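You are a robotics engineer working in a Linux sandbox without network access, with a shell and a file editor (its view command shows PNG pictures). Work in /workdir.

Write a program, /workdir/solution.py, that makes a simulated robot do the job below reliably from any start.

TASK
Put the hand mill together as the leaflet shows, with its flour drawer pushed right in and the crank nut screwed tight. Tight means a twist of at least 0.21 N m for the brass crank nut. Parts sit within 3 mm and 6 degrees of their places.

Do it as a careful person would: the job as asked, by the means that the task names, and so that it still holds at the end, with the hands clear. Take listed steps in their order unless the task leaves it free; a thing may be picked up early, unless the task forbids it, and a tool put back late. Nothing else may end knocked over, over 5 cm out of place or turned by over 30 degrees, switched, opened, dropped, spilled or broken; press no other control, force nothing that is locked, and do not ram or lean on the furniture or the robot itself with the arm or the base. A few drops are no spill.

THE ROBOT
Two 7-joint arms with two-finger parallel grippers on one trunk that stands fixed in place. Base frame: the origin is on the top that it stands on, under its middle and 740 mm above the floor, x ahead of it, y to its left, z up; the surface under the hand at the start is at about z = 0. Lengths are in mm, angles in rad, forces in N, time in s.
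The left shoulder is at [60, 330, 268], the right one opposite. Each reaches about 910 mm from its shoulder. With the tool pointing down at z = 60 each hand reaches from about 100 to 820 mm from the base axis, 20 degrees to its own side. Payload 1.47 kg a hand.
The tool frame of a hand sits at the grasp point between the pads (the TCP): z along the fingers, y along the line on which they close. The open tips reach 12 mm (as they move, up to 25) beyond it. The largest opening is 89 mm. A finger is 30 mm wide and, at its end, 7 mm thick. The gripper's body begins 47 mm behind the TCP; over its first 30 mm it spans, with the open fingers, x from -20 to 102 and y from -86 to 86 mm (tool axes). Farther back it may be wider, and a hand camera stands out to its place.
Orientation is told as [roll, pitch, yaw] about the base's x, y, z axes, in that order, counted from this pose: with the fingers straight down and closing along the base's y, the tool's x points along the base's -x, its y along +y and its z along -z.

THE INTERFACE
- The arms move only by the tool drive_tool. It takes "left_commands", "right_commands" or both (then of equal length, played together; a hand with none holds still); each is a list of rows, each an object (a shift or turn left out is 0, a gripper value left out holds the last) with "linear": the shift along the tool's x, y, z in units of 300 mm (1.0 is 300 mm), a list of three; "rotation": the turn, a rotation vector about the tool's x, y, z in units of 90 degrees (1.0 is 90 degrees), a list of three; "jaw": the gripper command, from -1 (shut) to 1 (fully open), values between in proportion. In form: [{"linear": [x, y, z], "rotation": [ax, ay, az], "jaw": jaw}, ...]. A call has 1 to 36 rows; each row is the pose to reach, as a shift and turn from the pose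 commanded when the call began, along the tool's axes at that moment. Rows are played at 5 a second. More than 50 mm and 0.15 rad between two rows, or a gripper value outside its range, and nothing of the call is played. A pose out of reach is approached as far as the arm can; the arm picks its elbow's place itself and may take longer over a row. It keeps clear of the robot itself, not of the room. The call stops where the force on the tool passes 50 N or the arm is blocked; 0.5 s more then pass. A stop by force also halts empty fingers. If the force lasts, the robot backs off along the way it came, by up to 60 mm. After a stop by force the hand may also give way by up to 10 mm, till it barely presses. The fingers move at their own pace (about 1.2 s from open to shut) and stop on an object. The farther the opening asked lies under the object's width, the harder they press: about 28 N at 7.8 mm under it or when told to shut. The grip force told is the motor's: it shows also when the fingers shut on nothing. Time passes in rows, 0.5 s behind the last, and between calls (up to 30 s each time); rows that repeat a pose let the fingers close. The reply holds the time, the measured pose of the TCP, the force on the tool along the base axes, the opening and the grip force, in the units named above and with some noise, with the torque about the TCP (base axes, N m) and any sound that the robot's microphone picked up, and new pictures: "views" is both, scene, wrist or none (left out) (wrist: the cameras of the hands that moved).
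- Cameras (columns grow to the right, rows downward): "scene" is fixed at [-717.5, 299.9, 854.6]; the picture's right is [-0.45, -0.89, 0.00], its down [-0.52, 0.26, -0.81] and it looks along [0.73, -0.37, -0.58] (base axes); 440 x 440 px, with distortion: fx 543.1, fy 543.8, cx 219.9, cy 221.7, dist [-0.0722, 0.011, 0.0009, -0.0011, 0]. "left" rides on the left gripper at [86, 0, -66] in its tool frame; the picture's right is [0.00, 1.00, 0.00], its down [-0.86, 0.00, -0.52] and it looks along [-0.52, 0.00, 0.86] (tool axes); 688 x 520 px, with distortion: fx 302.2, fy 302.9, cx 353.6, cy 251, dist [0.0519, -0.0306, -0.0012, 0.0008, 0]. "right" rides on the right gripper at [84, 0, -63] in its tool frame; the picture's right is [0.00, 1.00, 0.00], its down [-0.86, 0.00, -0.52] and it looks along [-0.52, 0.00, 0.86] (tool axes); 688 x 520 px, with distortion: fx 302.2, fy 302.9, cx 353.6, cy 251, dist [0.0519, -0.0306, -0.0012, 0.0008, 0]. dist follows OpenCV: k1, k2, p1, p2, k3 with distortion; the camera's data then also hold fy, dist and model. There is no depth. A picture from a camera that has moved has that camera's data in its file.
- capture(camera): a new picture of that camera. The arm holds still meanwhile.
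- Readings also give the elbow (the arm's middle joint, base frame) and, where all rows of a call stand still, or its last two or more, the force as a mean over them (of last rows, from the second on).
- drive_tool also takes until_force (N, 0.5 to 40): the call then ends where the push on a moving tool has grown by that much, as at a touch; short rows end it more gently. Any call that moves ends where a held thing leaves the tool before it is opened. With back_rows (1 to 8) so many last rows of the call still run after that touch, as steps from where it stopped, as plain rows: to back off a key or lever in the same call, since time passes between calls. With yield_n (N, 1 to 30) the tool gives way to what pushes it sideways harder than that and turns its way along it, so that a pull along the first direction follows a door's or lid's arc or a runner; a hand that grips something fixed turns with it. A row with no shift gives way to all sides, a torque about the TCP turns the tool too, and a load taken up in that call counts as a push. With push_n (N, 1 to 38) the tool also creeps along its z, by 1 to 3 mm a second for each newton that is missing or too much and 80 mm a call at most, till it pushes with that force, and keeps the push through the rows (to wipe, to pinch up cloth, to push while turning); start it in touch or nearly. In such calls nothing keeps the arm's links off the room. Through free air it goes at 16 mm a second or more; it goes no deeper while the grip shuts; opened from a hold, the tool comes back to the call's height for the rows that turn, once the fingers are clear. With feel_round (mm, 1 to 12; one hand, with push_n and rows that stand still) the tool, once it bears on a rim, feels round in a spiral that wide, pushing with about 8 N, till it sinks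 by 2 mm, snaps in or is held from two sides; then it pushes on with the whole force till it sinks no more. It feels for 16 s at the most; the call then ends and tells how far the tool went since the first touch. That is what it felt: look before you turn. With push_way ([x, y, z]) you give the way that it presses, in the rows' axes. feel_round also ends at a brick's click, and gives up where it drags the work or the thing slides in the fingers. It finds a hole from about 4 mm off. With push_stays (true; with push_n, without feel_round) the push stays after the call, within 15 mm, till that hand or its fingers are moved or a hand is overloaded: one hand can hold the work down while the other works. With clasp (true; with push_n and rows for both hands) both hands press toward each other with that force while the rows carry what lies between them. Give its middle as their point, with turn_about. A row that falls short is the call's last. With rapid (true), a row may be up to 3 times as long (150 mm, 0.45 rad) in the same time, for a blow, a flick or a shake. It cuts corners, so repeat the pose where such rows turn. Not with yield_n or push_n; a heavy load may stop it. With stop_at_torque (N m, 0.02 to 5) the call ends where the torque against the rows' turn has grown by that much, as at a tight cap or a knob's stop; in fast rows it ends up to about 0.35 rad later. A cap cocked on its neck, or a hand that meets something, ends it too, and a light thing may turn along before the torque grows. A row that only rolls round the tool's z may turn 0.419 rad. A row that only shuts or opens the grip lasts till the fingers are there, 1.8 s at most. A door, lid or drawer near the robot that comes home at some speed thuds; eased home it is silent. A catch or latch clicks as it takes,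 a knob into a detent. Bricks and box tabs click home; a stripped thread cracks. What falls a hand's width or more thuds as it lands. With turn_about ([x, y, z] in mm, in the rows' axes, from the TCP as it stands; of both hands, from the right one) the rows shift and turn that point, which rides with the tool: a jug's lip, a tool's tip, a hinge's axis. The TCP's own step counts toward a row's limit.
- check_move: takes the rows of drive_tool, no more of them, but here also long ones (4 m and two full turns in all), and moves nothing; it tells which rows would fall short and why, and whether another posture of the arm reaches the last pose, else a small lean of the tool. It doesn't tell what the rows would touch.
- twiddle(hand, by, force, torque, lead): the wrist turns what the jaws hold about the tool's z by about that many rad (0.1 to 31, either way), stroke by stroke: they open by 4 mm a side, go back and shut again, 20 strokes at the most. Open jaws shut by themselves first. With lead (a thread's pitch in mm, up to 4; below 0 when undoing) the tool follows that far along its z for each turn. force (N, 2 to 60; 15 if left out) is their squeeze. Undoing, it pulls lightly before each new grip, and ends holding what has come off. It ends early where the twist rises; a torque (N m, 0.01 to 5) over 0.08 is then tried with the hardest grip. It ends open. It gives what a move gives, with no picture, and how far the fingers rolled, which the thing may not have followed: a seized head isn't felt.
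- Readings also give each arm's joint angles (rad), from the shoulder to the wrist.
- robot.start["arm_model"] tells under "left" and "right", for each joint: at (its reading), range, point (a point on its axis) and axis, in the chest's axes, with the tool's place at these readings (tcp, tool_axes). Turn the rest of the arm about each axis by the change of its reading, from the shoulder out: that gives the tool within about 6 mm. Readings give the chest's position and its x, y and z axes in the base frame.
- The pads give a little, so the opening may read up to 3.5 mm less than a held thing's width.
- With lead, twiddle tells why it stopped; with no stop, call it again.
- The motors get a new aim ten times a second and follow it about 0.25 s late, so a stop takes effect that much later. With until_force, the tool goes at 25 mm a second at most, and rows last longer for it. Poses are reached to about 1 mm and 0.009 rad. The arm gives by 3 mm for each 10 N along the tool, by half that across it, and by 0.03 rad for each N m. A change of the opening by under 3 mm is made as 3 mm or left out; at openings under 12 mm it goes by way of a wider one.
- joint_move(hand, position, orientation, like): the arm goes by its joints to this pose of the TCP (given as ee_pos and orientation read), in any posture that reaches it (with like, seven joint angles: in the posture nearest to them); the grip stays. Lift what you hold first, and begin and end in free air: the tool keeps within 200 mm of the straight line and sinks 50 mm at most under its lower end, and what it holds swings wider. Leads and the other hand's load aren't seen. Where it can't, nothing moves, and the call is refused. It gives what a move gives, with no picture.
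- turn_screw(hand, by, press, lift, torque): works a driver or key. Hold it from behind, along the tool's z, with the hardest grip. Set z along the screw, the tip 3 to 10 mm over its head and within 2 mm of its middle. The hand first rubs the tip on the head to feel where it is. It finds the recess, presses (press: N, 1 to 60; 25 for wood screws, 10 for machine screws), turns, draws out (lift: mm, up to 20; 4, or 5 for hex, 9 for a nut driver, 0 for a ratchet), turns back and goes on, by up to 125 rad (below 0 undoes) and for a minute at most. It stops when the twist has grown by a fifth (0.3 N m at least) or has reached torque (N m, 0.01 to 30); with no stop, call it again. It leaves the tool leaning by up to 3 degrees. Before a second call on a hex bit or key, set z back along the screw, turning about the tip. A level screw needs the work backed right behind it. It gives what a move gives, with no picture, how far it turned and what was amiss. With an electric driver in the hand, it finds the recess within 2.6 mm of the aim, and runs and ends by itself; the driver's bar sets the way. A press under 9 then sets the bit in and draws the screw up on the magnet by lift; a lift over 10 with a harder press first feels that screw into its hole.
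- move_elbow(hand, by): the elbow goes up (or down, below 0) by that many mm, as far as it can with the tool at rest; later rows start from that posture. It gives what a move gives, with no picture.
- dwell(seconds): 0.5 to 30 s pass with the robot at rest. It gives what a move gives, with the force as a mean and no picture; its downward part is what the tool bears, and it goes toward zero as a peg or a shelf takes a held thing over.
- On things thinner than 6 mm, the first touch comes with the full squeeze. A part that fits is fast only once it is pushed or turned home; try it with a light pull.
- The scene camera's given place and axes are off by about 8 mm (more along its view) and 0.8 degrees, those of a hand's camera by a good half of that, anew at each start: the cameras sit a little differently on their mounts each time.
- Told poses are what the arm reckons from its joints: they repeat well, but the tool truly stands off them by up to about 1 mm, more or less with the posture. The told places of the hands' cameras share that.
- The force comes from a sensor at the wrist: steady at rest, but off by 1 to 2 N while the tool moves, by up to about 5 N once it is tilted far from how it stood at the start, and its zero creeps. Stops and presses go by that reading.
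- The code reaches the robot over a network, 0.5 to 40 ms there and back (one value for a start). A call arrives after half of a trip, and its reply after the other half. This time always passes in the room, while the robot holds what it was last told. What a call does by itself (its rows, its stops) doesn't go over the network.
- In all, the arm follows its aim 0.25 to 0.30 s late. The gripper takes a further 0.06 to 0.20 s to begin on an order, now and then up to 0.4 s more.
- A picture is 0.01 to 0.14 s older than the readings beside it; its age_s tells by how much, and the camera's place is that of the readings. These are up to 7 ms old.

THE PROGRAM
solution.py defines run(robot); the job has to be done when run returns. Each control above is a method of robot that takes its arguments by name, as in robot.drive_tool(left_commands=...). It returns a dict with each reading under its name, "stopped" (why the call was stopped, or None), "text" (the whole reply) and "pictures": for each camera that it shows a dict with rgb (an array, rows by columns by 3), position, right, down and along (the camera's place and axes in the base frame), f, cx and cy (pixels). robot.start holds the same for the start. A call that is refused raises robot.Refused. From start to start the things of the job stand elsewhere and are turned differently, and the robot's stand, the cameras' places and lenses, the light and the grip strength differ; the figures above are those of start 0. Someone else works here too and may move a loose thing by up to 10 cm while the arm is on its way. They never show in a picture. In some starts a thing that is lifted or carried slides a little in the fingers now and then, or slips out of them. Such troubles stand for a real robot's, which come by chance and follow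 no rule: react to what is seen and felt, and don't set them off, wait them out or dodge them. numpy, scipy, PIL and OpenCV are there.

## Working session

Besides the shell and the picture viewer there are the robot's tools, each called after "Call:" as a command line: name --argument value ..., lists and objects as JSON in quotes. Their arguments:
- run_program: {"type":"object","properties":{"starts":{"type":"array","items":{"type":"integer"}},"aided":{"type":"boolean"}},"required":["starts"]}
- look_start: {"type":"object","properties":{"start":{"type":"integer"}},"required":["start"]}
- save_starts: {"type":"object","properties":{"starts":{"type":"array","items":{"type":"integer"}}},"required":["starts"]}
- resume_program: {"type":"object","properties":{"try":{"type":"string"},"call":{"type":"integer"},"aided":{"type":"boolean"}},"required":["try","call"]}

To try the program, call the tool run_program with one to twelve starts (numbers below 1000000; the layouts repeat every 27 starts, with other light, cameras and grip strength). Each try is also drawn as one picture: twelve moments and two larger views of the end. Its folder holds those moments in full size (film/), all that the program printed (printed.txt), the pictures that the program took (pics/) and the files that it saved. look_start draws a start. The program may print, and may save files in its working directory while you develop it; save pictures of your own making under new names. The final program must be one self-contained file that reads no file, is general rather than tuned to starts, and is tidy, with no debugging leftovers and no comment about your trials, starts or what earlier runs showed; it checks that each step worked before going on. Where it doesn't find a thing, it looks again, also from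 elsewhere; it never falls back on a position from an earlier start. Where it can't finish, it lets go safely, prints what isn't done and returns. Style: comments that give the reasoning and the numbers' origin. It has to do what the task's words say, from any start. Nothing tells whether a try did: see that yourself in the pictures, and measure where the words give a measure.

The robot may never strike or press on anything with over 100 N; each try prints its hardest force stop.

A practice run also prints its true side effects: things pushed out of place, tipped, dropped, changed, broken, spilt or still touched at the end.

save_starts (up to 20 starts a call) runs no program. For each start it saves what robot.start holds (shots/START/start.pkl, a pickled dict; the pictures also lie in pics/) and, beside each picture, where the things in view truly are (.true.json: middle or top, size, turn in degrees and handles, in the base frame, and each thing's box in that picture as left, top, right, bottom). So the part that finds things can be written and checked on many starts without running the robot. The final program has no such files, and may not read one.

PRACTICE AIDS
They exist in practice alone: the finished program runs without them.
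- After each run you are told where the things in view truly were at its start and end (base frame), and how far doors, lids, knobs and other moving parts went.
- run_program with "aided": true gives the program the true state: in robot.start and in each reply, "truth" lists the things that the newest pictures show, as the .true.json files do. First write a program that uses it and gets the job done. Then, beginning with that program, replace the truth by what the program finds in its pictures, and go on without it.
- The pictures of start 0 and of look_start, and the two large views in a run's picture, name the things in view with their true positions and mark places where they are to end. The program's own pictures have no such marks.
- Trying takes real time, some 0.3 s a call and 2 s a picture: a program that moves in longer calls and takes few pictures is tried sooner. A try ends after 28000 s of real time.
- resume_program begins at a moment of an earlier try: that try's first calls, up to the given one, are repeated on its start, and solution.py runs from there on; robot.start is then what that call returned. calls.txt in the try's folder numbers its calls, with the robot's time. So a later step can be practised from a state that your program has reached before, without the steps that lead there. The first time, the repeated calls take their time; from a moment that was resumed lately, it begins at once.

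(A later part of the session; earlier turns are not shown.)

```bash
cd /workdir/dev; cat src/22_mill.py src/30_view.py src/32_fit.py
```

```text
# The leaflet is an A3 sheet that leans at 60.6 degrees; this is the middle of its lower edge.
SHEET = pose_of((0, -96.5, 0), axis_turn(np.radians(60.6), 1, 2))


IN_HOLDER = upright(z=8)  # the shaft's pose in its holder


def mill_things():
    """The mill's parts and what else stands on the table, as measured in close-up pictures.

    Each has its origin at its foot, on the mill's axis; the drawer's lies at the foot of its
    front's inner face. The base's and the drawer's fronts look along -y, the crank's knob along x.
    """
    return {thing.name: thing for thing in [
        Thing("base",
              [(IRON, block(-75, 75, -115, 75, 0, 14)), (OAK, block(-65, 65, -70, 65, 14, 62)),
               (IRON, drum(49, 62, 70)), (HOLE, drum(42.4, 62, 71)),
               (STEEL, block(-10, 10, -10, 10, 62, 84)), (STEEL, drum(5, 84, 98))],
              [rectangle(-74.6, 74.6, -114.6, 74.6, 13.2, FAR, 1),
               rectangle(-64.8, 64.8, -69.8, 64.8, 61, ANY, -1),
               circle(48.8, 69.4, FAR, 1), circle(48.9, 62.2, NEAR, 1), circle(-42.4, 67.4, FAR, 1)],
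              margin=1.5),
        Thing("drawer",
              [(OAK, block(-28, 28, 0, 70, 0, 30)), (HOLE, block(-24, 24, 4, 66, 4, 31)),
               (WALNUT, block(-31, 31, -8, 0, 0, 39)), (WALNUT, block(-9.5, 9.5, -30, -8, 10, 29))],
              [rectangle(-27.9, 27.9, 0, 69.9, 30.2, FAR, -1, sides=(1, 2, 3)),
               rectangle(-27.5, 27.5, 0, 69.5, 0, NEAR, sides=(1, 2, 3)),
               rectangle(-24.2, 24.2, 3.9, 66, 30.5, FAR, -1, hole=True),
               rectangle(-30.7, 30.7, -7.8, -0.1, 38.6, FAR),
               line((-31, -7.5, 0), (31, -7.5, 0), (0, -1, 0), NEAR)]
              + [line((31 * side, -7, 0), (31 * side, -7, 39), (side, 0, 0), FAR) for side in (1, -1)]),
        Thing("bed stone", [(STONE, drum(29, 0, 24)), (HOLE, block(-10, 10, -10, 10, -1, 25))],
              [circle(28.9, 23.3), circle(28.9, 0, NEAR), square(-19.9, 23.8, ANY, -1)], symmetry=4),
        Thing("runner stone", [(SAND, drum(29, 0, 24)), (STEEL, drum(12.3, 24, 40)), (HOLE, drum(7, -1, 41))],
              [circle(29, 22.9, ANY, -1), circle(28.9, 0, NEAR), circle(12.1, 39.5, ANY, -1),
               square(-14, 39.5, FAR, -1)]
              + [circle(-3.4, 23.3, ANY, -1, x, y) for x, y in ((16, 0), (0, 16), (-16, 0), (0, -16))], symmetry=4),
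        Thing("casing", [(OAK, drum(42, 0, 66)), (HOLE, drum(33, -1, 67))],
              [circle(42, 65.5, ANY, -1), circle(-32.9, 63.9, FAR, -1), circle(41.7, 0, NEAR)], symmetry=0),
        Thing("cover",
              [(WALNUT, drum(31, 0, 7)), (WALNUT, drum(42, 7, 15)), (WALNUT, drum(27, 15, 27)),
               (HOLE, drum(19.6, -1, 28))],
              [circle(41.9, 14.3, FAR), circle(41.8, 6.9, NEAR), circle(26.7, 26.1, NEAR, -1),
               circle(-19.6, 25.3, ANY, -1)], symmetry=0),
        Thing("hopper",
              [(BLUE, drum(18, 0, 14)), (BLUE, drum(24, 14, 24)), (BLUE, drum(30, 24, 31)), (BLUE, drum(37, 31, 38)),
               (BLUE, drum(43.5, 38, 60)), (HOLE, drum(40, 42, 61)),
               (BRASS, drum(11.2, 42, 60)), (HOLE, drum(7.3, -1, 61))],
              [circle(43.6, 59.7, FAR), circle(43.7, 42.5, NEAR), circle(-40.5, 59.6, ANY, -1),
               circle(11.4, 59.5, ANY, -1), circle(-9.2, 59.9, FAR, -1), circle(-7.3, 57.7, NEAR, -1)], symmetry=0),
        Thing("holder", [(WALNUT, block(-40, 40, -40, 40, 0, 8)), (WALNUT, drum(15, 8, 40)), (HOLE, drum(8, 8, 41))],
              [square(79.7, 7.1, FAR), square(80, 0.4, NEAR)], symmetry=4),
        Thing("shaft", [(STEEL, block(-5, 5, -5, 5, 0, 18)), (STEEL, drum(7.2, 18, 119)),
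                        (STEEL, block(-5, 5, -5, 5, 119, 129.5)), (STEEL, drum(3.2, 129.5, 144))],
              [circle(3, 143.4)], symmetry=4),
        Thing("crank",
              [(IRON, block(-55, 76, -8, 8, 0, 5)), (IRON, drum(12.5, 0, 12)), (IRON, drum(17.5, 0, 15, x=-55)),
               (WALNUT, drum(11, 5, 42, x=70)), (WALNUT, drum(8, 42, 46, x=70))],
              [circle(12.5, 11.1, FAR), circle(12.2, 0.2, NEAR, 1), square(-10.6, 11.8),
               circle(17.8, 13.1, FAR, 1, x=-55), circle(16, 0.2, NEAR, 1, x=-55),
               circle(11, 39.4, x=70),
               rectangle(13, 58, -8, 8, 4.8, FAR, 1, sides=(0, 2)),
               rectangle(13, 58, -8, 8, 0.5, NEAR, 1, sides=(0, 2)),
               rectangle(-36, -13, -8, 8, 4.8, FAR, 1, sides=(0, 2))]),
        Thing("nut", [(BRASS, drum(8.5, 0, 5)), (BRASS, drum(14.7, 5, 17)), (HOLE, drum(4, -1, 18))],
              [circle(14.8, 16.8, ANY, -1), circle(14.6, 4.7, NEAR), circle(-4, 16.4, ANY, -1)], symmetry=0),
        Thing("leaflet",
              [(PAPER, *placed(SHEET, [block(-210, 210, 0, 305, -7, 3)])),
               (PAPER, block(-210, 210, -96, 97, 0, 2)), (PAPER, block(-135, 135, 35, 90, 0, 220))],
              [rectangle(-210, 210, -96, 97, 2, ANY, -1, sides=(0, 1, 3)),
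               line((-210, -96, 2), (-210, 53, 265), (-1, 0, 0), ANY, -1),
               line((210, -96, 2), (210, 53, 265), (1, 0, 0), ANY, -1)], margin=4),
    ]}


# For parts that have fallen: the edges that show from below, and the round walls whose outlines
# show from the side, as (radius, height) of either end and the place of their axis.
UNDERSIDES = {
    "drawer": ([rectangle(-28, 28, 0, 70, 0, sides=(1, 2, 3)), rectangle(-30.6, 30.6, -7.6, 0, 0, sides=(0, 1, 3)),
                rectangle(-27.7, 27.7, 0, 69.7, 30.5, NEAR, sides=(1, 2, 3)), rectangle(-30.7, 30.7, -7.8, 0, 39, NEAR)], []),
    "bed stone": ([circle(29, 0), square(-23.5, 0), square(-20, 2), circle(29, 24, NEAR)], [(29, 0, 29, 24)]),
    "runner stone": ([circle(29, 0), circle(-5.4, 0.9), circle(29, 24, NEAR), circle(12.3, 40, NEAR)],
                     [(29, 0, 29, 24), (12.3, 24, 12.3, 40)]),
    "casing": ([circle(41.8, 0.4), circle(-33, 2, FAR), circle(41.5, 66, NEAR)], [(42, 0, 42, 66)]),
    "cover": ([circle(31.3, 0), circle(-19.6, 0), circle(41.7, 7, FAR), circle(41.7, 15, NEAR), circle(27, 27, NEAR)], []),
    "hopper": ([circle(18, 0), circle(-15.5, 0), circle(24.6, 14), circle(43.6, 42.5, FAR), circle(43.6, 60, NEAR)],
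               [(18, 0, 18, 14), (22.3, 20, 43.6, 41.5), (43.6, 42.5, 43.6, 60)]),
    "shaft": ([square(10, 0.3, FAR), circle(2.8, 143.5, NEAR)], [(7, 18, 7, 119), (2.9, 131, 2.9, 143)],
              circle(6.8, 18), circle(6.8, 119), square(9.8, 129.4),
              *[line((x, y, z0), (x, y, z1), (x / 7, y / 7, 0)) for x, y in product((-5, 5), repeat=2) for z0, z1 in ((0, 18), (119, 129.5))]),
    "crank": ([circle(12.5, 0, FAR), circle(12.8, 11.5, NEAR), square(-10.4, 0), circle(17.2, 0, FAR, x=-55),
               circle(17.2, 15, NEAR, x=-55), rectangle(13, 76, -8, 8, 0, FAR, sides=(0, 1, 2)),
               rectangle(13, 58, -8, 8, 5, NEAR, sides=(0, 2)), rectangle(-36, -13, -8, 8, 0, FAR, sides=(0, 2)),
               circle(9, 45, NEAR, x=70)], [(10.5, 12, 11, 39, 70)]),
    "nut": ([circle(8.8, 0), circle(-4.5, 0.5), circle(14.7, 5), circle(14.7, 17, NEAR)], [(14.7, 5, 14.7, 17)])}


# ---------------------------------------------------------------------------------------------
# Pictures
# ---------------------------------------------------------------------------------------------
# A colour is told against the table's in the same picture, which takes out light and colour cast,
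# as logarithms: brightness, red over green, blue over green. For each material, as measured in
# pictures: its colour in full light, that in shade, and how far its hue may stray from between them.
COLOURS = {TABLE: ((0.35, 0.08, 0.02), (-0.7, -0.03, -0.03), 0.07),
           OAK: ((0.55, 0.48, -0.24), (-0.7, 0.66, -0.5), 0.07),
           SAND: ((0.5, 0.44, -0.15), (-0.5, 0.5, -0.22), 0.06),
           WALNUT: ((0.0, 0.6, -0.14), (-1.1, 0.88, -0.52), 0.08),
           STONE: ((0.3, 0.41, 0.0), (-0.3, 0.4, -0.02), 0.06),
           IRON: ((-0.4, 0.39, 0.03), (-1.4, 0.36, 0.0), 0.08),
           BRASS: ((0.55, 0.44, -0.45), (-0.1, 0.6, -0.87), 0.13),
           BLUE: ((-0.4, 0.15, 0.38), (-1.0, -0.3, 0.58), 0.2),
           PAPER: ((0.8, 0.4, 0.02), (0.1, 0.42, -0.02), 0.07),
           STEEL: ((0.7, 0.4, 0.01), (-0.3, 0.3, 0.0), 0.07)}


def told_pose(picture):
    axes = np.array([picture["right"], picture["down"], picture["along"]]).T
    return pose_of(picture["position"], Rotation.from_matrix(axes).as_matrix())


class View:
    """One picture, with its camera and with the robot's own parts that stand in it."""

    def __init__(self, picture, tool, mount, robot_spheres):
        """mount: the camera's error (shift, rotation vector), shared by all its pictures."""
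        self.smooth = cv2.GaussianBlur(np.asarray(picture["rgb"], np.float32), (0, 0), 0.7)
        self.tool = tool
        self.told = told_pose(picture)
        self.mount = mount
        self.focal = np.array([picture["f"], picture.get("fy", picture["f"])])
        self.middle = np.array([picture["cx"], picture["cy"]])
        self.distortion = picture.get("dist", np.zeros(5))
        self.robot_spheres = robot_spheres
        self.draw_robot()
        red, green, blue = cv2.split(self.smooth)
        # The table is the only large thing in the room that is blue-green.
        self.table = ((green > 1.15 * red + 3) & (blue > red + 2) & (green > 0.9 * blue)
                      & (green > 25))
        self.likenesses = {}

    def likeness(self, material):
        """For each pixel, from 0 to 255, how much it looks like a material."""
        if material not in self.likenesses:
            table = np.median(self.smooth[self.table], axis=0) if self.table.any() else 100
            red, green, blue = cv2.split(np.log((self.smooth + 8) / np.float32(table + 8)))
            lit, shaded, stray = COLOURS[material]
            scale = np.float32([3.5, 1, 1]) * np.float32(stray)
            colour = (cv2.merge([(red + green + blue) / 3, red - green, blue - green]) - np.float32(lit)) / scale
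            way = np.float32(np.subtract(shaded, lit)) / scale
            off = colour - (colour @ way / (way @ way)).clip(0, 1)[..., None] * way
            self.likenesses[material] = np.uint8(255 / (1 + (off ** 2).sum(-1) ** 2))
        return self.likenesses[material]

    @property
    def pose(self):
        return self.told @ small_move(self.mount)

    def pixels_of(self, local):
        """Pixels of points in the camera's axes; far off the picture for those out of sight."""
        depth = np.maximum(local[..., 2], 1e-3)
        x, y = local[..., 0] / depth, local[..., 1] / depth
        r2 = x * x + y * y
        k1, k2, p1, p2, k3 = self.distortion
        gain = 1 + r2 * (k1 + r2 * (k2 + r2 * k3))
        bent = np.stack([x * gain + 2 * p1 * x * y + p2 * (r2 + 2 * x * x),
                         y * gain + p1 * (r2 + 2 * y * y) + 2 * p2 * x * y], -1)
        # Beyond the picture's corners (r2 = 2.1) the lens's polynomial folds back.
        return np.where(r2[..., None] < 2.3, bent * self.focal + self.middle, -1000.0)

    def project(self, points):
        return self.pixels_of(carried(inverse(self.pose), points))

    @staticmethod
    def sample(image, pixels, border=cv2.BORDER_CONSTANT):
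        grid = pixels.reshape(len(pixels), -1, 2).astype(np.float32)
        values = cv2.remap(image, grid, None, cv2.INTER_LINEAR, borderMode=border)
        return values.reshape(pixels.shape[:-1] + image.shape[2:])

    def draw_robot(self):
        """For each pixel, how far the robot's own parts let the camera see."""
        self.sight = np.full(self.smooth.shape[:2], 1e4, np.float32)
        centres, radii = self.robot_spheres
        local = carried(inverse(self.pose), centres)
        distance = np.linalg.norm(local, axis=1)
        angles = np.linspace(0, 2 * np.pi, 14, endpoint=False)[:, None]
        for k in np.argsort(-distance):
            radius = radii[k] + 2.5
            if local[k, 2] > 10 and distance[k] > radius + 25:
                u = np.cross(local[k], [0.01, 1, 0])
                v = np.cross(local[k], u)
                rim = np.cos(angles) * u / np.linalg.norm(u) + np.sin(angles) * v / np.linalg.norm(v)
                rim = local[k] + rim * radius / np.sqrt(1 - (radius / distance[k]) ** 2)
                pixels = rim[:, :2] / np.maximum(rim[:, 2:], 5) * self.focal + self.middle
                cv2.fillConvexPoly(self.sight, cv2.convexHull(pixels.round().astype(np.int32)),
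                                   float(distance[k] - radius))
        cv2.rectangle(self.sight, (0, 0), (self.smooth.shape[1] - 1, self.smooth.shape[0] - 1), 0, 7)

    def shows(self, points, pixels):
        """Which points lie in the picture and not behind the robot."""
        nearest = self.sample(self.sight, np.round(pixels))
        return nearest > np.linalg.norm(points - self.pose[:3, 3], axis=-1)


def grid_points(xs, ys, z):
    return np.stack(np.broadcast_arrays(xs[:, None], ys, float(z)), -1)


def seen_table(views):
    """Points (x, y) at which the pictures show bare table."""
    xs, ys = np.arange(-300, 1300, 6.0), np.arange(-1200, 1200, 6.0)
    points = grid_points(xs, ys, 0)
    table = np.zeros(points.shape[:2], np.uint8)
    for view in views:
        # At a flat angle a small error of the camera moves a point far.
        eye = view.pose[:3, 3]
        steep = np.linalg.norm(points - eye, axis=-1) < 2.2 * eye[2]
        table |= steep & (view.sample(np.float32(view.table), view.project(points)) > 0.9)
    table = cv2.morphologyEx(table, cv2.MORPH_OPEN, np.ones((7, 7), np.uint8))
    # Gaps that things and arms leave are bridged; stray green in the room is left out.
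    _, patches = cv2.connectedComponents(cv2.dilate(table, np.ones((13, 13), np.uint8)))
    main = np.bincount(patches[table > 0], minlength=1).argmax()
    return points[(table > 0) & (patches == main), :2]


# ---------------------------------------------------------------------------------------------
# Measuring: fitting the things' edges to pictures
# ---------------------------------------------------------------------------------------------

def play_of(deviations, about=np.eye(4)):
    """How far a fit may move a thing: the inverse covariance of small moves in the thing's axes.

    deviations: of the shift and the rotation vector, counted at the pose about.
    """
    turn = about[:3, :3].T
    change = np.kron(np.eye(2), turn)
    change[:3, 3:] = turn @ np.cross(about[:3, 3], np.eye(3))
    return change.T @ np.diag(np.array(deviations, float) ** -2) @ change


STANDING = [50, 50, 0.8, 0.002, 0.002, 0.05]  # in z, the told poses are true to about 1 mm
LYING = [50, 50, 0.8, 0.02, 0.02, 0.05]
PERCHED = [3, 3, 3, 0.05, 0.05, 0.05]  # for a part that rests on the mill, but is not home
RIGID = play_of([0.2, 0.2, 0.2, 0.002, 0.002, 0.002])
NO_TURN = np.diag([0, 0, 0, 0, 0, 1e8])  # a round thing's turn cannot be seen
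MOUNT = play_of([5, 5, 10, 0.01, 0.01, 0.01])  # the task's figures for the hands' cameras


class Sighting:
    """One thing in one picture: which of its edges should show, and where they do."""

    def __init__(self, view, thing, others=()):
        """others: further solids that may stand in the line of sight."""
        self.view, self.thing = view, thing
        pose, eye = self.pose, view.pose[:3, 3]
        edges = thing.edges_from(carried(inverse(pose), eye))
        points = carried(pose, edges[:, :3])
        to_eye = (eye - points) / np.linalg.norm(eye - points, axis=1, keepdims=True)
        facing = (edges[:, 3:6] @ pose[:3, :3].T * to_eye).sum(1)
        side = edges[:, 9]
        use = (side == ANY) | (side * facing > 0.03)
        use &= view.shows(points, view.project(points))
        if use.any():
            use[use] = ~Solids(placed(pose, thing.solids) + list(others)).hide(points[use], eye)
        self.edges = edges[use]

    @property
    def pose(self):
        return self.view.tool @ self.thing.in_hand if self.thing.held else self.thing.pose

    def expected(self, pose):
        """The marks' pixels, and unit vectors across the edges there, for one pose or many."""
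        places, out, along = np.split(self.edges[:, :9], 3, axis=1)
        pixels, ahead, outside = (self.view.project(carried(pose, points))
                                  for points in (places, places + 0.2 * along, places + 0.2 * out))
        across = (ahead - pixels)[..., ::-1] * [1, -1]
        across *= np.sign((across * (outside - pixels)).sum(-1, keepdims=True))
        return pixels, across / np.maximum(np.linalg.norm(across, axis=-1, keepdims=True), 1e-9)

    def contrast(self, pixels, across, offsets):
        """The change of colour per pixel across the edges, at offsets from the marks."""
        across = across[..., None, :]
        places = pixels[..., None, :] + offsets[:, None] * across
        slope = self.view.sample(self.view.smooth, places + 0.5 * across, cv2.BORDER_REPLICATE)
        slope -= self.view.sample(self.view.smooth, places - 0.5 * across, cv2.BORDER_REPLICATE)
        right_way = self.edges[:, 10, None] * slope.sum(-1) >= 0
        return np.sqrt((slope ** 2).mean(-1)) * right_way

    def strength(self, poses):
        """For each pose, how many marks the picture would clearly show."""
        contrast = self.contrast(*self.expected(poses), np.array([-1.0, 0.0, 1.0]))
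        return np.tanh(contrast.max(-1) / 14).sum(-1)

    def find(self, reach):
        """Looks for each mark up to reach pixels to either side of where it should be."""
        pixels, self.across = self.expected(self.pose)
        offsets = np.arange(-reach - 0.5, reach + 0.6, 0.5)
        contrast = self.contrast(pixels, self.across, offsets)
        left, middle, right = contrast[:, :-2], contrast[:, 1:-1], contrast[:, 2:]
        peaks = middle * ((middle > left) & (middle >= right))
        best = np.arange(len(peaks)), (peaks * np.exp(-(offsets[1:-1] / reach) ** 2)).argmax(1)
        between_samples = 0.25 * (left - right)[best] / np.minimum((left + right - 2 * middle)[best], -1e-6)
        self.found = pixels + (offsets[1:-1][best[1]] + between_samples.clip(-0.25, 0.25))[:, None] * self.across
        # The grain alone makes slopes of about 1.5 levels a pixel.
        self.weight = np.clip((peaks[best] - 2) / 6, 0, 1)

    def misses(self):
        """In pixels, and their slopes for small moves of the thing and of the camera."""
        to_camera = inverse(self.view.pose) @ self.pose
        own = self.edges[:, :3]
        local = carried(to_camera, own)
        pixels = self.view.pixels_of(local + np.r_[np.zeros((1, 3)), 0.01 * np.eye(3)][:, None])
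        misses = ((pixels - self.found) * self.across).sum(-1)
        slope = (misses[1:] - misses[0]).T / 0.01
        own_slope = slope @ to_camera[:3, :3]
        return misses[0], np.c_[own_slope, np.cross(own, own_slope), -slope, -np.cross(local, slope)]

    def agreeing(self):
        """How many marks lie where the pose puts them."""
        return ((np.abs(self.misses()[0]) < 1) & (self.weight > 0.1)).sum()


def fit(sightings, play, reaches=(5, 3, 2), calibrate=False):
    """Moves the things (and, to calibrate, the cameras) till their edges match the pictures, and
    tells the share of the marks that then agree.

    play: for each thing, how far it may move. Gauss-Newton steps, in which marks that lie far off
    count less and less as the reach of the search shrinks.
    """
    sightings = [sighting for sighting in sightings if len(sighting.edges)]
    if not sightings:
        return 0.0
    things = list(dict.fromkeys(sighting.thing for sighting in sightings))
    mounts = {id(sighting.view.mount): sighting.view.mount for sighting in sightings}
    columns_of = dict(zip(things + list(mounts), np.arange(6 * len(things) + 6 * len(mounts)).reshape(-1, 6)))
    stiffness = block_diag(*[play[thing] + NO_TURN * (thing.symmetry == 0) for thing in things],
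                           *[MOUNT if calibrate else 1e8 * RIGID] * len(mounts))
    moved = np.r_[np.zeros(6 * len(things)), np.concatenate(list(mounts.values())) * calibrate]
    for reach in reaches:
        for sighting in sightings:
            sighting.find(reach)
        for scale in (reach / 2, reach / 3, reach / 4):
            normal, pull = stiffness.copy(), stiffness @ moved
            for sighting in sightings:
                misses, slopes = sighting.misses()
                # Neighbouring marks share their errors, so one counts as if it were 1 px off.
                weight = sighting.weight / (1 + (misses / scale) ** 2) ** 2
                columns = np.r_[columns_of[sighting.thing], columns_of[id(sighting.view.mount)]]
                normal[np.ix_(columns, columns)] += slopes.T * weight @ slopes
                pull[columns] += slopes.T * weight @ misses
            step = -np.linalg.solve(normal, pull)
            moved += step
            for key, mount in mounts.items():
                mount += step[columns_of[key]] * calibrate
            for thing in things:
                thing.move(small_move(step[columns_of[thing]]))
    return (sum(sighting.agreeing() for sighting in sightings)
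            / sum(len(sighting.edges) for sighting in sightings))
```

```bash
cd /workdir/dev; cat src/34_find.py src/36_hunt.py
```

```text
# ---------------------------------------------------------------------------------------------
# Finding: where the pictures show a thing's colours
# ---------------------------------------------------------------------------------------------

def spread_out(items, count):
    return items[np.random.default_rng(0).permutation(len(items))[:count]]


class Chart:
    """A piece of the table, in layers: how well the pictures agree on a material at each place."""

    def __init__(self, views, low, high, cell):
        self.views, self.cell = views, cell
        self.xs, self.ys = (np.arange(a, b, cell) for a, b in zip(low, high))
        self.traces, self.layers = {}, {}

    def trace(self, z):
        """For each picture: the cells of a layer that it shows, their pixels and their weight.
        Near, steep views count most."""
        if z not in self.traces:
            points, self.traces[z] = grid_points(self.xs, self.ys, z), []
            for view in self.views:
                pixels, to_eye = view.project(points), view.pose[:3, 3] - points
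                weight = view.shows(points, pixels) * (400 * to_eye[..., 2] / (to_eye ** 2).sum(-1)).clip(0, 2) ** 2
                cells = np.flatnonzero(weight > 0.01)
                columns, rows = np.int32(pixels.reshape(-1, 2)[cells].round().T)
                self.traces[z].append((np.int32(cells), rows * view.sight.shape[1] + columns,
                                       np.float16(weight.flat[cells])))
        return self.traces[z]

    def layer(self, material, z):
        z = 1.5 * self.cell * round(z / (1.5 * self.cell))
        if (material, z) not in self.layers:
            total, weights = np.zeros((2, len(self.xs) * len(self.ys)), np.float32)
            for view, (cells, pixels, weight) in zip(self.views, self.trace(z)):
                shown = view.likeness(material).ravel()[pixels] / np.float32(255)
                if material == TABLE:
                    # A place through which one picture sees the table is empty; the others may be blocked.
                    total[cells] = np.maximum(total[cells], shown * (weight > 0.03))
                else:
                    total[cells] += shown * weight
                    weights[cells] += weight
            self.layers[material, z] = (total if material == TABLE else total / (0.05 + weights)).reshape(len(self.xs), -1)
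        return self.layers[material, z]

    @staticmethod
    def mean_at(layers, cells):
        """For each place, the mean of the layers at so many cells from it."""
        total = np.zeros_like(layers[0])
        rows, columns = total.shape
        for layer, (i, j) in zip(layers, cells):
            total[max(-i, 0):max(rows - i, 0), max(-j, 0):max(columns - j, 0)] += \
                layer[max(i, 0):max(rows + i, 0), max(j, 0):max(columns + j, 0)]
        return total / len(layers)

    def match(self, points, materials):
        """For each place, from 0 to 1: are the grains' top faces there, with bare table round them?"""
        order = np.argsort(-points[:, 2])
        cells, top = np.unique(np.round(points[order, :2] / self.cell).astype(int), axis=0, return_index=True)
        heights, materials = points[order[top], 2], materials[order[top]]
        score = weights = 0
        for material in np.unique(materials):
            # A small piece of another material tells which way a thing is turned, so it counts extra.
            own = np.flatnonzero(materials == material)
            some, weight = spread_out(own, 60), len(own) ** 0.7
            score += weight * self.mean_at([self.layer(material, z) for z in heights[some]], cells[some])
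            weights += weight
        corner = cells.min(0) - 5
        free = np.ones(cells.max(0) - corner + 6, np.uint8)
        free[tuple((cells - corner).T)] = 0
        filled = cv2.fillConvexPoly(np.ones_like(free), cv2.convexHull((cells - corner)[:, ::-1]), 0)
        gap = cv2.distanceTransform(free, cv2.DIST_L2, 3)
        halo = spread_out(np.argwhere((gap > 1.5) & (gap < 3.5) & (filled > 0)) + corner, 50)
        bare = self.mean_at([self.layer(TABLE, 0)] * len(halo), halo)
        some = spread_out(points, 80)
        empty = self.mean_at([self.layer(TABLE, z) for z in some[:, 2]], np.round(some[:, :2] / self.cell).astype(int))
        return (0.1 + score / weights) * (0.2 + bare) * (1 - empty) ** 3

    def guesses(self, thing, yaws, allowed, count):
        """(score, pose) for where the thing may stand on the table, turned by one of the yaws.
        allowed: a test of places for its middle."""
        points, materials = thing.grains(0.6 * self.cell)
        middle = (points.min(0) + points.max(0)) / 2
        frames = [upright(yaw=yaw) @ upright(*-middle[:2]) for yaw in yaws]
        scores = np.array([self.match(carried(frame, points), materials) for frame in frames])
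        places = grid_points(self.xs, self.ys, 0)
        scores *= allowed(places)
        found = []
        for _ in range(count):
            turn, i, j = np.unravel_index(scores.argmax(), scores.shape)
            found.append((scores[turn, i, j], pose_of(places[i, j]) @ frames[turn]))
            # The next guess has to lie elsewhere, or be turned another way.
            alike = np.abs(wrap(yaws - yaws[turn])) < 0.6
            near = np.linalg.norm(places - places[i, j], axis=-1) < 6 * self.cell
            scores[alike[:, None, None] & near] = 0
        return found


# ---------------------------------------------------------------------------------------------
# Finding a part that has fallen, and may lie any way up
# ---------------------------------------------------------------------------------------------

def hull_mask(shape, pixels):
    mask = np.zeros(shape, np.uint8)
    return cv2.fillConvexPoly(mask, cv2.convexHull(np.int32(pixels)), 1) if len(pixels) else mask


def evidence_of(thing, view, known):
    """For each pixel, the logarithm of the odds that it shows the thing rather than the table or
    one of the known things: from -3.3 to 3.3. What lies beyond the table tells nothing."""
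    def likeness(each):
        materials = {material for material, _ in each.pieces} - {HOLE}
        return np.max([view.likeness(material) for material in materials], axis=0) / np.float32(255)

    shape, background = view.table.shape, view.likeness(TABLE) / np.float32(255)
    table = hull_mask(shape, np.argwhere(cv2.erode(np.uint8(view.table), np.ones((7, 7))).T))
    for other in known:
        outlines = (view.project(outline_points([solid], 24)) for solid in placed(other.pose, other.solids))
        covered = np.max([hull_mask(shape, pixels[pixels[:, 0] > -1000]) for pixels in outlines], axis=0)
        if covered.any():
            background = np.maximum(background, cv2.dilate(covered, np.ones((5, 5))) * (0.04 + likeness(other)))
            table |= covered
    return table * np.log((0.04 + likeness(thing)) / (0.04 + background))


def is_flat(poses):
    return np.abs(poses[:, 2, 2]) > 1 - 1e-9


class Cutout:
    """The evidence round a place, as a camera that looks straight at the place would see it."""

    def __init__(self, view, evidence, centre, reach, cell):
        eye = view.pose[:3, 3]
        camera = pose_of(eye, Rotation.align_vectors([centre - eye], [[0, 0, 1]])[0].as_matrix())
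        distance, self.half = np.linalg.norm(centre - eye), int(reach / cell)
        self.to_camera, self.focal = inverse(camera), np.float32(distance / cell)
        offsets = cell * np.arange(-self.half, self.half + 1)
        plane = carried(camera, grid_points(offsets, offsets, distance))
        pixels = view.project(plane)
        self.evidence = view.sample(evidence, pixels) * view.shows(plane, pixels)

    def covered(self, poses, points):
        """For each pose, the sum of the evidence in the cells that the points cover."""
        x, y, z = np.moveaxis(np.float32(self.to_camera @ poses)[:, :3] @ points, 1, 0)
        rows, columns = (np.int32(each * self.focal / z + self.half + 0.5).clip(0, 2 * self.half) for each in (x, y))
        cells = np.zeros((len(poses), self.evidence.size), np.float32)
        np.put_along_axis(cells, rows * len(self.evidence) + columns, 1, axis=1)
        return cells @ self.evidence.ravel()


class Hunt:
    """Finds the poses in which a thing's outlines cover most of the evidence for it."""

    def __init__(self, thing, views, known):
        self.thing, self.views, self.random = thing, views, np.random.default_rng(0)
        self.evidence = [evidence_of(thing, view, known) for view in views]
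        # About 1500 grains stand for the thing; they cover about 200 cells of a cutout.
        self.spacing = 2 * (len(thing.grains(2)[0]) / 1500) ** (1 / 3)
        grains = thing.grains(self.spacing)[0]
        self.grains = np.float32(np.c_[grains, np.ones(len(grains))].T)
        self.solids = [solid for other in known for solid in placed(other.pose, other.solids)]
        self.solids.append(block(-2000, 2000, -2000, 2000, -200, 0))
        self.cutouts = self.supports = None

    def places(self):
        """Up to three places, on or near a support, at which the pictures agree on evidence."""
        x, y, _ = np.mean([view.pose[:3, 3] for view in self.views], axis=0)
        offsets, radius = np.arange(-480, 481, 6.0), self.thing.radius
        points = np.array([grid_points(x + offsets, y + offsets, z) for z in np.arange(8, 290, 12)])
        total, weights = np.zeros((2,) + points.shape[:-1], np.float32)
        for view, evidence in zip(self.views, self.evidence):
            for layer, sums, count in zip(points, total, weights):
                pixels = view.project(layer)
                shown = view.shows(layer, pixels)
                sums += view.sample(evidence, pixels) * shown
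                count += shown
        agreed = (total / np.maximum(weights, 2)).clip(0) ** 2
        # The pictures are taken from over the likeliest place.
        likely = 1 / (1 + (offsets[:, None] ** 2 + offsets ** 2) / 400 ** 2)
        scores = np.array([likely * cv2.GaussianBlur(layer, (0, 0), radius / 18) for layer in agreed]).ravel()
        order = np.argsort(-scores)[:20000]
        points, scores = points.reshape(-1, 3)[order], scores[order]
        gaps = Solids(self.solids).distance(points).min(1)
        scores *= (0 < gaps) & (gaps < 0.7 * radius)
        places, least = [], max(0.25, 0.2 * scores.max())
        while len(places) < 3 and scores.max() > least:
            places.append(points[scores.argmax()])
            scores *= np.linalg.norm(points - places[-1], axis=1) > 1.3 * radius
        return places

    def scores(self, poses):
        """Up to 0.8 for a perfect outline. A part neither floats nor reaches into anything, and
        most parts come to rest flat on their top or foot."""
        batches = np.array_split(poses, 1 + len(poses) // 200)
        covered = np.concatenate([sum(cutout.covered(batch, self.grains) for cutout in self.cutouts) for batch in batches])
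        gaps = self.supports.distance(carried(poses, outline_points(self.thing.solids))).min((1, 2))
        return covered / (700 * len(self.cutouts)) - 0.01 * np.abs(gaps) + 0.06 * is_flat(poses)

    def shaken(self, poses, by):
        """Shifted and turned at random, by about this share of the thing's size; flat poses stay flat."""
        shifts, turns = self.random.normal(0, by, (2, len(poses), 3)) * (self.random.random((2, len(poses), 1)) < 0.7)
        turns[is_flat(poses), :2] = 0
        moved = poses.copy()
        moved[:, :3, :3] = Rotation.from_rotvec(1.5 * turns).as_matrix() @ poses[:, :3, :3]
        moved[:, :3, 3] += shifts * self.thing.radius + (poses - moved)[:, :3, :3] @ self.thing.middle
        return moved

    def poses_near(self, place):
        """Many poses are tried at random; ever fewer of them, turned different ways, are improved."""
        thing, reach = self.thing, 1.5 * self.thing.radius + 15
        self.cutouts = [Cutout(view, evidence, place, reach, 1.25 * self.spacing)
                        for view, evidence in zip(self.views, self.evidence)]
        self.supports = Solids(self.solids[-1:] + [solid for solid in self.solids if Solids([solid]).distance(place) < reach])
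        turns = list(Rotation.random(1500 if thing.symmetry == 1 else 300, self.random).as_matrix())
        turns += [turn @ flip for turn in rot_z(np.arange(0, 6.2, 0.2)) for flip in (np.eye(3), DOWN[:3, :3])]
        poses = np.array([pose_of(place - turn @ thing.middle, turn) for turn in turns])
        scores = self.scores(poses)
        for count, tries, steps in ((100, 8, (0.2, 0.2, 0.15, 0.1)), (24, 12, (0.15, 0.1, 0.1, 0.06, 0.06, 0.04)),
                                    (8, 20, (0.05, 0.04, 0.03, 0.02, 0.02, 0.01))):
            order = np.argsort(-scores)
            axes = poses[order, :3, (0 if thing.symmetry == 1 else 2):3].reshape(len(order), -1)
            axes = np.c_[axes, is_flat(poses[order])]
            kept = order[~np.tril(cdist(axes, axes) < 1.2 / count ** 0.5, -1).any(1)][:count]
            poses, scores = poses[kept], scores[kept]
            for step in steps:
                tried = self.shaken(np.repeat(poses, tries, 0), step)
                results = self.scores(tried).reshape(-1, tries)
                better = results.max(1) > scores
                poses[better] = tried.reshape(-1, tries, 4, 4)[better, results[better].argmax(1)]
                scores = np.maximum(scores, results.max(1))
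        return poses[scores > max(scores.max() - 0.2, 0.05)]
```

```bash
cd /workdir/dev; cat src/40_move.py
```

```text
# ---------------------------------------------------------------------------------------------
# Keeping clear, and moving
# ---------------------------------------------------------------------------------------------
OPEN = 88.8  # the largest opening
TRAVEL_SLACK = 15.0  # kept on top of all margins while an arm goes by its joints
CARRY_LEG = 90.0  # a move by the joints takes a second or so: a load then goes at 0.1 m/s
SWEEP = np.array([450, 450, 300, 350, 150, 200, 60.0])  # roughly, mm of arm moved per rad


def outline_points(solids, corners=None):
    """Points round the foot and the top of solids: enough to tell whether they would touch."""
    points = []
    for pose, (a, b, half_height, radius) in solids:
        if radius:
            angles = np.linspace(0, 2 * np.pi, corners or (10 if radius > 15 else 4), endpoint=False)
            rim = radius * np.c_[np.cos(angles), np.sin(angles)]
        else:
            rim = [(x, y) for x in np.linspace(-a, a, 2 + int(a / 12))
                   for y in np.linspace(-b, b, 2 + int(b / 12)) if abs(x) == a or abs(y) == b]
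        points += [carried(pose, np.array([(x, y, z) for x, y in rim]))
                   for z in (-half_height, half_height)]
    return np.concatenate(points)


class Clearance:
    """Tells the slack of one arm: its least distance from anything, less the margin for it.

    The margins follow the models' accuracy: fingers and things are known to a millimetre or two,
    the links' spheres to about 10 mm, the wall to about 15 mm.
    """

    def __init__(self, arm, opening, load=(), skip=(), load_skip=None, other_q=None):
        """load: solids that the hand holds, in tool axes. skip: things left out. load_skip: things
        that the load is meant to meet; given this, it may meet the table, too. other_q: postures
        of the other arm to keep clear of, instead of its present one."""
        self.arm = arm
        room = arm.room
        hand = hand_spheres(opening)
        points = outline_points(load) if load else np.zeros((0, 3))
        self.hand = np.r_[hand, np.c_[points, np.zeros(len(points))]]
        self.radius = np.r_[LINKS[:, 4], self.hand[:, 3]]
        self.grown = self.radius + np.select([self.radius > 40, self.radius > 10], [10, 3], 0.5)
        is_load = self.radius == 0
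        self.on_table = np.where(is_load & (load_skip is not None), -np.inf, self.grown)
        solids = MAST + room.unknown
        margins, names = [6.0] * len(solids), [""] * len(solids)
        for name, thing in room.things.items():
            if name not in skip and thing.pose is not None and thing is not arm.load:
                solids += placed(room.pose_now(thing), thing.solids)
                margins += [thing.margin] * len(thing.solids)
                names += [name] * len(thing.solids)
        self.solids = Solids(solids)
        self.allowance = (self.grown[:, None] + margins).astype(np.float32)
        self.allowance[np.ix_(is_load, np.isin(names, list(load_skip or ())))] = -np.inf
        other = room.other(arm)
        centres, radii = other.spheres(other.q if other_q is None else other_q, hand_spheres(other.opening))
        self.other = centres.reshape(-1, 3)
        # The robot itself stops the arms when their links' spheres are still 20 mm apart.
        self.other_radius = np.resize(radii + 14 * (radii > 40), len(self.other))
        self.walls = room.walls
        link = np.r_[LINKS[:, 0], np.full(len(self.hand), 6)]
        self.moving = np.arange(len(link)) >= 5  # the first five spheres are the fixed pedestal
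        big = (self.radius > 10) | is_load | (np.arange(len(link)) % 4 == 0)
        # The robot itself keeps the hand up to 22 mm off the spheres of the pedestal and upper arm.
        self.own_pairs = [(np.flatnonzero(big & (link == 6)), np.flatnonzero(link <= 1), 24),
                          (np.flatnonzero(np.isin(link, (4, 5))), np.flatnonzero(link <= 1), 8),
                          (np.flatnonzero(big & (link == 6)), np.flatnonzero(np.isin(link, (2, 3))), 8)]

    def surroundings(self, centres, which):
        """The slack of the chosen spheres toward all but the arm itself."""
        slack = (self.solids.distance(centres) - self.allowance[which]).min(-1)
        slack = np.minimum(slack, centres[..., 2] - self.on_table[which])
        if len(self.walls):
            to_wall = -(centres[..., :2] @ self.walls[:, :2].T + self.walls[:, 2]).max(-1)
            slack = np.minimum(slack, to_wall - self.grown[which] - 15)
        to_other = (cdist(centres.reshape(-1, 3), self.other) - self.other_radius).min(1)
        return np.minimum(slack, to_other.reshape(slack.shape) - self.grown[which] - 8).min(-1)

    def of_hand(self, tools):
        centres = np.array([carried(tool, self.hand[:, :3]) for tool in tools])
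        return self.surroundings(centres, slice(len(LINKS), None))

    def of_postures(self, q):
        centres, _ = self.arm.spheres(q, self.hand)
        slack = self.surroundings(centres[:, self.moving], self.moving)
        for far, near, margin in self.own_pairs:
            gaps = np.linalg.norm(centres[:, far, None] - centres[:, None, near], axis=-1)
            gaps -= self.radius[far, None] + self.radius[near] + margin
            slack = np.minimum(slack, gaps.min((1, 2)))
        return slack

    def best_posture(self, tools):
        """(cost, posture) to begin with for going straight through the poses, or None.

        In straight moves the arm changes its joints as little as it can, so each posture is
        followed by the nearest one at the next pose.
        """
        steps = [tools[0]]
        for goal in tools[1:]:
            steps += between(steps[-1], goal, 35, 0.3)
        if self.of_hand(steps).min() < 0:
            return None
        trail = []
        for tool in steps:
            options = self.arm.postures(tool)
            if not len(options):
                return None
            trail.append(options[cdist(trail[-1], options).argmin(1)] if trail else options)
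        trail = np.stack(trail, 1)
        trail = trail[np.abs(np.diff(trail, axis=1)).max((1, 2), initial=0) < 0.45]
        cost = self.arm.strain(trail).max(1, initial=0)
        order = np.argsort(cost)
        for begin in range(0, len(order), 24):
            batch = order[begin:begin + 24:2]
            slack = self.of_postures(trail[batch].reshape(-1, 7)).reshape(len(batch), -1).min(1)
            if slack.max() >= 0:
                total = np.where(slack >= 0, cost[batch] + 4 / (slack + 2).clip(2, 20), np.inf)
                return total.min(), trail[batch[total.argmin()], 0]
        return None


class Journey:
    """Finds postures between which an arm can go by its joints, from one posture to another."""

    def __init__(self, clearance, start, goal, slack):
        self.clearance, self.arm, self.slack = clearance, clearance.arm, slack
        self.ends = np.array([start, goal])
        self.end_slack = clearance.of_postures(self.ends)

    def spare(self, q):
        """The slack asked for tapers toward the ends, which may lie close to things."""
        near = cdist(q * SWEEP, self.ends * SWEEP)
        asked = np.minimum((self.end_slack - 0.5 + 0.002 * self.slack * near).min(1), self.slack)
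        return self.clearance.of_postures(q) - asked

    @staticmethod
    def steps(a, b):
        return np.linspace(a, b, 3 + int(np.abs((b - a) * SWEEP).sum() / 25))

    def toll(self, a, b):
        """What a leg costs on top of its length."""
        q = self.steps(a, b)
        if self.spare(q[2::5]).min() < 0 or self.spare(q).min() < 0:
            return np.inf
        # A load is best carried no more tilted than it is at the ends.
        tilts = np.arccos(-self.arm.frames(np.r_[self.ends, q])[1][:, 6, 2, 2].clip(-1, 1))
        return 2500 * max(0.0, tilts.max() - tilts[:2].max() - 0.25) if self.arm.load else 0.0

    def shortest(self, nodes):
        """The best route over way points, or None; a leg is tested only once a route wants it."""
        nodes = np.r_[self.ends, nodes[self.spare(nodes) >= 0]]
        length = cdist(nodes * SWEEP, nodes * SWEEP)
        cost, tested = length + length ** 2 / 3000 + 60, set()
        for _ in range(500):
            total, before = dijkstra(cost, indices=0, return_predecessors=True)
            if not np.isfinite(total[1]):
                break
            route = [1]
            while route[0]:
                route.insert(0, before[route[0]])
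            legs = [leg for leg in zip(route, route[1:]) if leg not in tested]
            if not legs:
                return list(nodes[route])
            for a, b in legs:
                tested |= {(a, b), (b, a)}
                cost[a, b] = cost[b, a] = cost[a, b] + self.toll(nodes[a], nodes[b])
        return None

    def grow(self, tree, toward):
        """Adds a branch to a tree (a list of routes), as far as it is free; tells whether it got there."""
        route = tree[cdist([toward * SWEEP], [each[-1] * SWEEP for each in tree]).argmin()]
        q = self.steps(route[-1], toward)
        free = 1
        while free < len(q) and self.spare(q[free:free + 3]).min() >= 0:
            free += 3
        if free > 1:
            tree.append(route + [q[:free][-1]])
        return free >= len(q)

    def explore(self, nodes):
        """For narrow ways: trees grow from both ends toward random postures till they meet."""
        trees, random = [[[end]] for end in self.ends], self.arm.random
        for count in range(1500):
            one, other = trees[count % 2], trees[1 - count % 2]
            middle = one[random.integers(len(one))][-1] if count % 4 < 2 else random.choice(nodes)
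            size = len(one)
            self.grow(one, np.clip(middle + random.normal(0, 0.25, 7), self.arm.low + 0.1, self.arm.high - 0.1))
            if len(one) > size and self.grow(other, one[-1][-1]):
                route = trees[0][-1] + trees[1][-1][-2::-1]
                return self.shortest(np.array(route[1:-1])) or route
        return None

    def route(self):
        if self.toll(*self.ends) == 0:
            return list(self.ends)
        nodes = self.arm.way_points(*self.ends)
        return self.shortest(nodes) or (self.explore(nodes) if self.slack < TRAVEL_SLACK else None)


def between(start, goal, step, turn):
    """Evenly spaced poses on the straight way from start to goal, without start."""
    six = six_of(inverse(start) @ goal)
    count = int(max(np.linalg.norm(six[:3]) / step, np.linalg.norm(six[3:]) / turn)) + 1
    return [start @ small_move(six * k / count) for k in range(1, count + 1)]


class Arm(Build):
    """One arm with its hand: readings and moves."""

    def __init__(self, name, robot, room):
        super().__init__(name, robot.start)
        self.robot, self.room = robot, room
        self.random = np.random.default_rng(1)
        self.load = self.hold = None  # the thing in the hand, and the grip on it
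        self.read(robot.start)
        self.aim = self.tool  # the commanded pose, from which rows count
        self.home = self.q  # where it waits while the other arm works
        self.mount = np.zeros(6)
        self.camera = inverse(self.tool) @ told_pose(robot.start["pictures"][name])

    def read(self, reply):
        turn = Rotation.from_euler("xyz", reply[self.name + "_orientation"]).as_matrix()
        self.tool = pose_of(reply[self.name + "_ee_pos"], turn) @ DOWN
        self.q = np.array(reply[self.name + "_joint angles"]) * self.signs
        self.opening = reply[self.name + "_grip_width"]
        self.force = np.array(reply[self.name + "_contact_force"])
        self.moment = np.array(reply[self.name + "_moment"])

    def call(self, control, aim, **arguments):
        """Runs a control that is meant to leave the commanded pose at aim."""
        reply = getattr(self.robot, control)(**arguments)
        self.room.last_arm = self
        for arm in self.room.arms:
            arm.read(reply)
        # Readings scatter by up to 1.5 mm about the commanded pose, so the aim is the better guess
        # of it, unless the call ended elsewhere. A touch puts the tool off it, too.
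        went_there = is_near(self.tool, aim, *((6, 0.06) if "until_force" in arguments else (2, 0.02)))
        self.aim = aim if went_there and not reply["stopped"] and "push_n" not in arguments else self.tool
        told = "held thing left" in (reply["stopped"] or "")
        for arm in self.room.arms:
            if arm.load and (told or arm.opening < arm.hold.width - 6):
                thing = arm.unload()
                raise Trouble(f"the {thing.name} slipped out of the fingers", thing)
        return reply

    def pads(self):
        """The middle of the pads' hold, in the held thing's axes."""
        return inverse(self.load.in_hand) @ upright(z=finger_reach(self.hold.width) - 6)

    def unload(self):
        thing = self.load
        thing.pose = self.tool @ thing.in_hand
        thing.in_hand = self.load = None
        return thing

    def play(self, poses, opening=None, **options):
        rows = []
        for pose in poses:
            six = six_of(inverse(self.aim) @ pose)
            rows.append({"linear": (six[:3] / 300).tolist(),
                         "rotation": (six[3:] / (np.pi / 2)).tolist()})
            if opening is not None:
                rows[-1]["jaw"] = float(np.clip(2 * opening / OPEN - 1, -1, 1))
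        return self.call("drive_tool", poses[-1], **{self.name + "_commands": rows}, **options)

    def straight(self, goal, step=25, **options):
        """Goes straight to a pose at step mm a row. Tells whether it got there unstopped."""
        poses = between(self.aim, goal, step, 0.12)
        for rows in (poses[begin:begin + 36] for begin in range(0, len(poses), 36)):
            if self.play(rows, **options)["stopped"]:
                return False
            if not is_near(self.tool, rows[-1], 12, 0.15):
                raise Trouble(f"the {self.name} arm could not follow its way")
        return True

    def go(self, goal, step=25):
        """A straight move through free air."""
        if not self.straight(goal, step):
            raise Trouble(f"the {self.name} hand was held up on its way")

    def grip(self, opening):
        aim = self.aim
        self.play([aim], opening)
        self.aim = aim

    def view_of(self, picture):
        # A picture comes without readings, but with the place of its camera.
        tool = told_pose(picture) @ inverse(self.camera)
        return View(picture, tool, self.mount, self.room.robot_spheres())

    def look(self):
        return self.view_of(self.robot.capture(camera=self.name)["pictures"][self.name])

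    def clearance(self):
        """For the arm as it is now."""
        load = placed(self.load.in_hand, self.load.solids) if self.load else ()
        return Clearance(self, self.opening, load)

    def rise(self, height):
        """Backs straight up, till nothing of hand and load is under that height or room runs out."""
        clearance = self.clearance()
        lowest = (carried(self.aim, clearance.hand[:, :3])[:, 2] - clearance.hand[:, 3]).min()
        q, by = self.q, 0
        slack = min(clearance.of_postures(q[None])[0], 0)
        while by < max(height - lowest, 30):
            options = self.postures(raised(self.aim, by + 15))
            q = options[cdist([q], options).argmin()] if len(options) else None
            # At first the fingers may still be round a thing.
            if q is None or (by >= 60 and clearance.of_postures(q[None])[0] < slack):
                break
            by += 15
        self.play(between(self.aim, raised(self.aim, by), 12, 1), until_force=15)

    def way_points(self, start, goal):
        """Postures to travel by: above both ends, and scattered over the arm's reach."""
        found = []
        for end in (start, goal):
            for height in (30, 70, 120, 180, 250):
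                options = self.postures(raised(self.tool_at(end), height))
                found += list(options[np.argsort(cdist([end], options)[0])[:1]])
        while len(found) < 170:
            place = self.random.uniform([-150, -650, -100], [650, 650, 170]) + self.shoulder
            options = self.postures(upright(*place, self.random.uniform(0, 7)) @ DOWN)
            if len(options):
                # Mostly easy postures, but some like those at the ends, should these be odd.
                like = (start, goal, None, None)[len(found) % 4]
                cost = (self.strain(options * [1, 1, 1, 1, 1, 1, 0]) if like is None
                        else cdist([like[:6]], options[:, :6])[0])
                q = options[cost.argmin()]
                share = np.linalg.norm((q - [start, goal])[:, :6] * SWEEP[:6], axis=1) + 1
                q[6] = (start[6] * share[1] + goal[6] * share[0]) / share.sum()
                q[6] = np.clip(q[6] + self.random.normal(0, 0.4), -2.8, 2.8)
                found.append(q)
        # Postures round the direct way, for where the arm has to change its build on the way.
        nearby = np.linspace(start, goal, 60) + self.random.normal(0, 0.3, (60, 7))
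        return np.r_[found, nearby[self.room_to_limits(nearby).min(1) > 0.1]]

    def try_travel(self, goal):
        """Goes to a posture by the joints, round all that is known to be in the way."""
        for _ in range(3):
            routes = (Journey(self.clearance(), self.q, goal, slack).route() for slack in (TRAVEL_SLACK, 6))
            route = next(filter(None, routes), None)
            if not route:
                break
            # With the upper arm upright, two joints share one axis and may end otherwise than asked.
            if (all(self.leg(a, b) for a, b in zip(route, route[1:]))
                    or is_near(self.tool, self.tool_at(goal), 3, 0.03)):
                return True
        return False

    def travel(self, goal):
        if not self.try_travel(goal):
            raise Trouble(f"the {self.name} arm found no free way")

    def leg(self, start, goal):
        """joint_move takes another posture where the tool would stray 200 mm from the straight
        line or sink by 50 mm, so a leg is halved till it keeps well within that."""
        q = np.linspace(start, goal, 9)
        places = self.frames(q)[0][:, 6]
        stray = np.linalg.norm(places - np.linspace(places[0], places[-1], 9), axis=1).max()
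        sink = places[[0, -1], 2].min() - places[:, 2].min()
        hurried = self.load and np.linalg.norm(places[-1] - places[0]) > CARRY_LEG
        if stray > 80 or sink > 20 or np.abs(goal - start)[:6].max() > 1.2 or hurried:
            return self.leg(start, q[4]) and self.leg(q[4], goal)
        tool = self.tool_at(goal)
        turn = (tool @ DOWN)[:3, :3]
        yaw = np.arctan2(turn[1, 0], turn[0, 0])
        rest = rot_z(-yaw) @ turn
        angles = np.array([np.arctan2(-rest[1, 2], rest[1, 1]), np.arctan2(-rest[2, 0], rest[0, 0]), yaw])
        try:
            reply = self.call("joint_move", tool, hand=self.name, position=tool[:3, 3].tolist(),
                              orientation=angles.tolist(), like=(goal * self.signs).tolist())
        except self.robot.Refused:
            return False
        if reply["stopped"]:
            raise Trouble(f"the {self.name} arm met something on its way")
        return np.abs(self.q - goal).max() < 0.3
```

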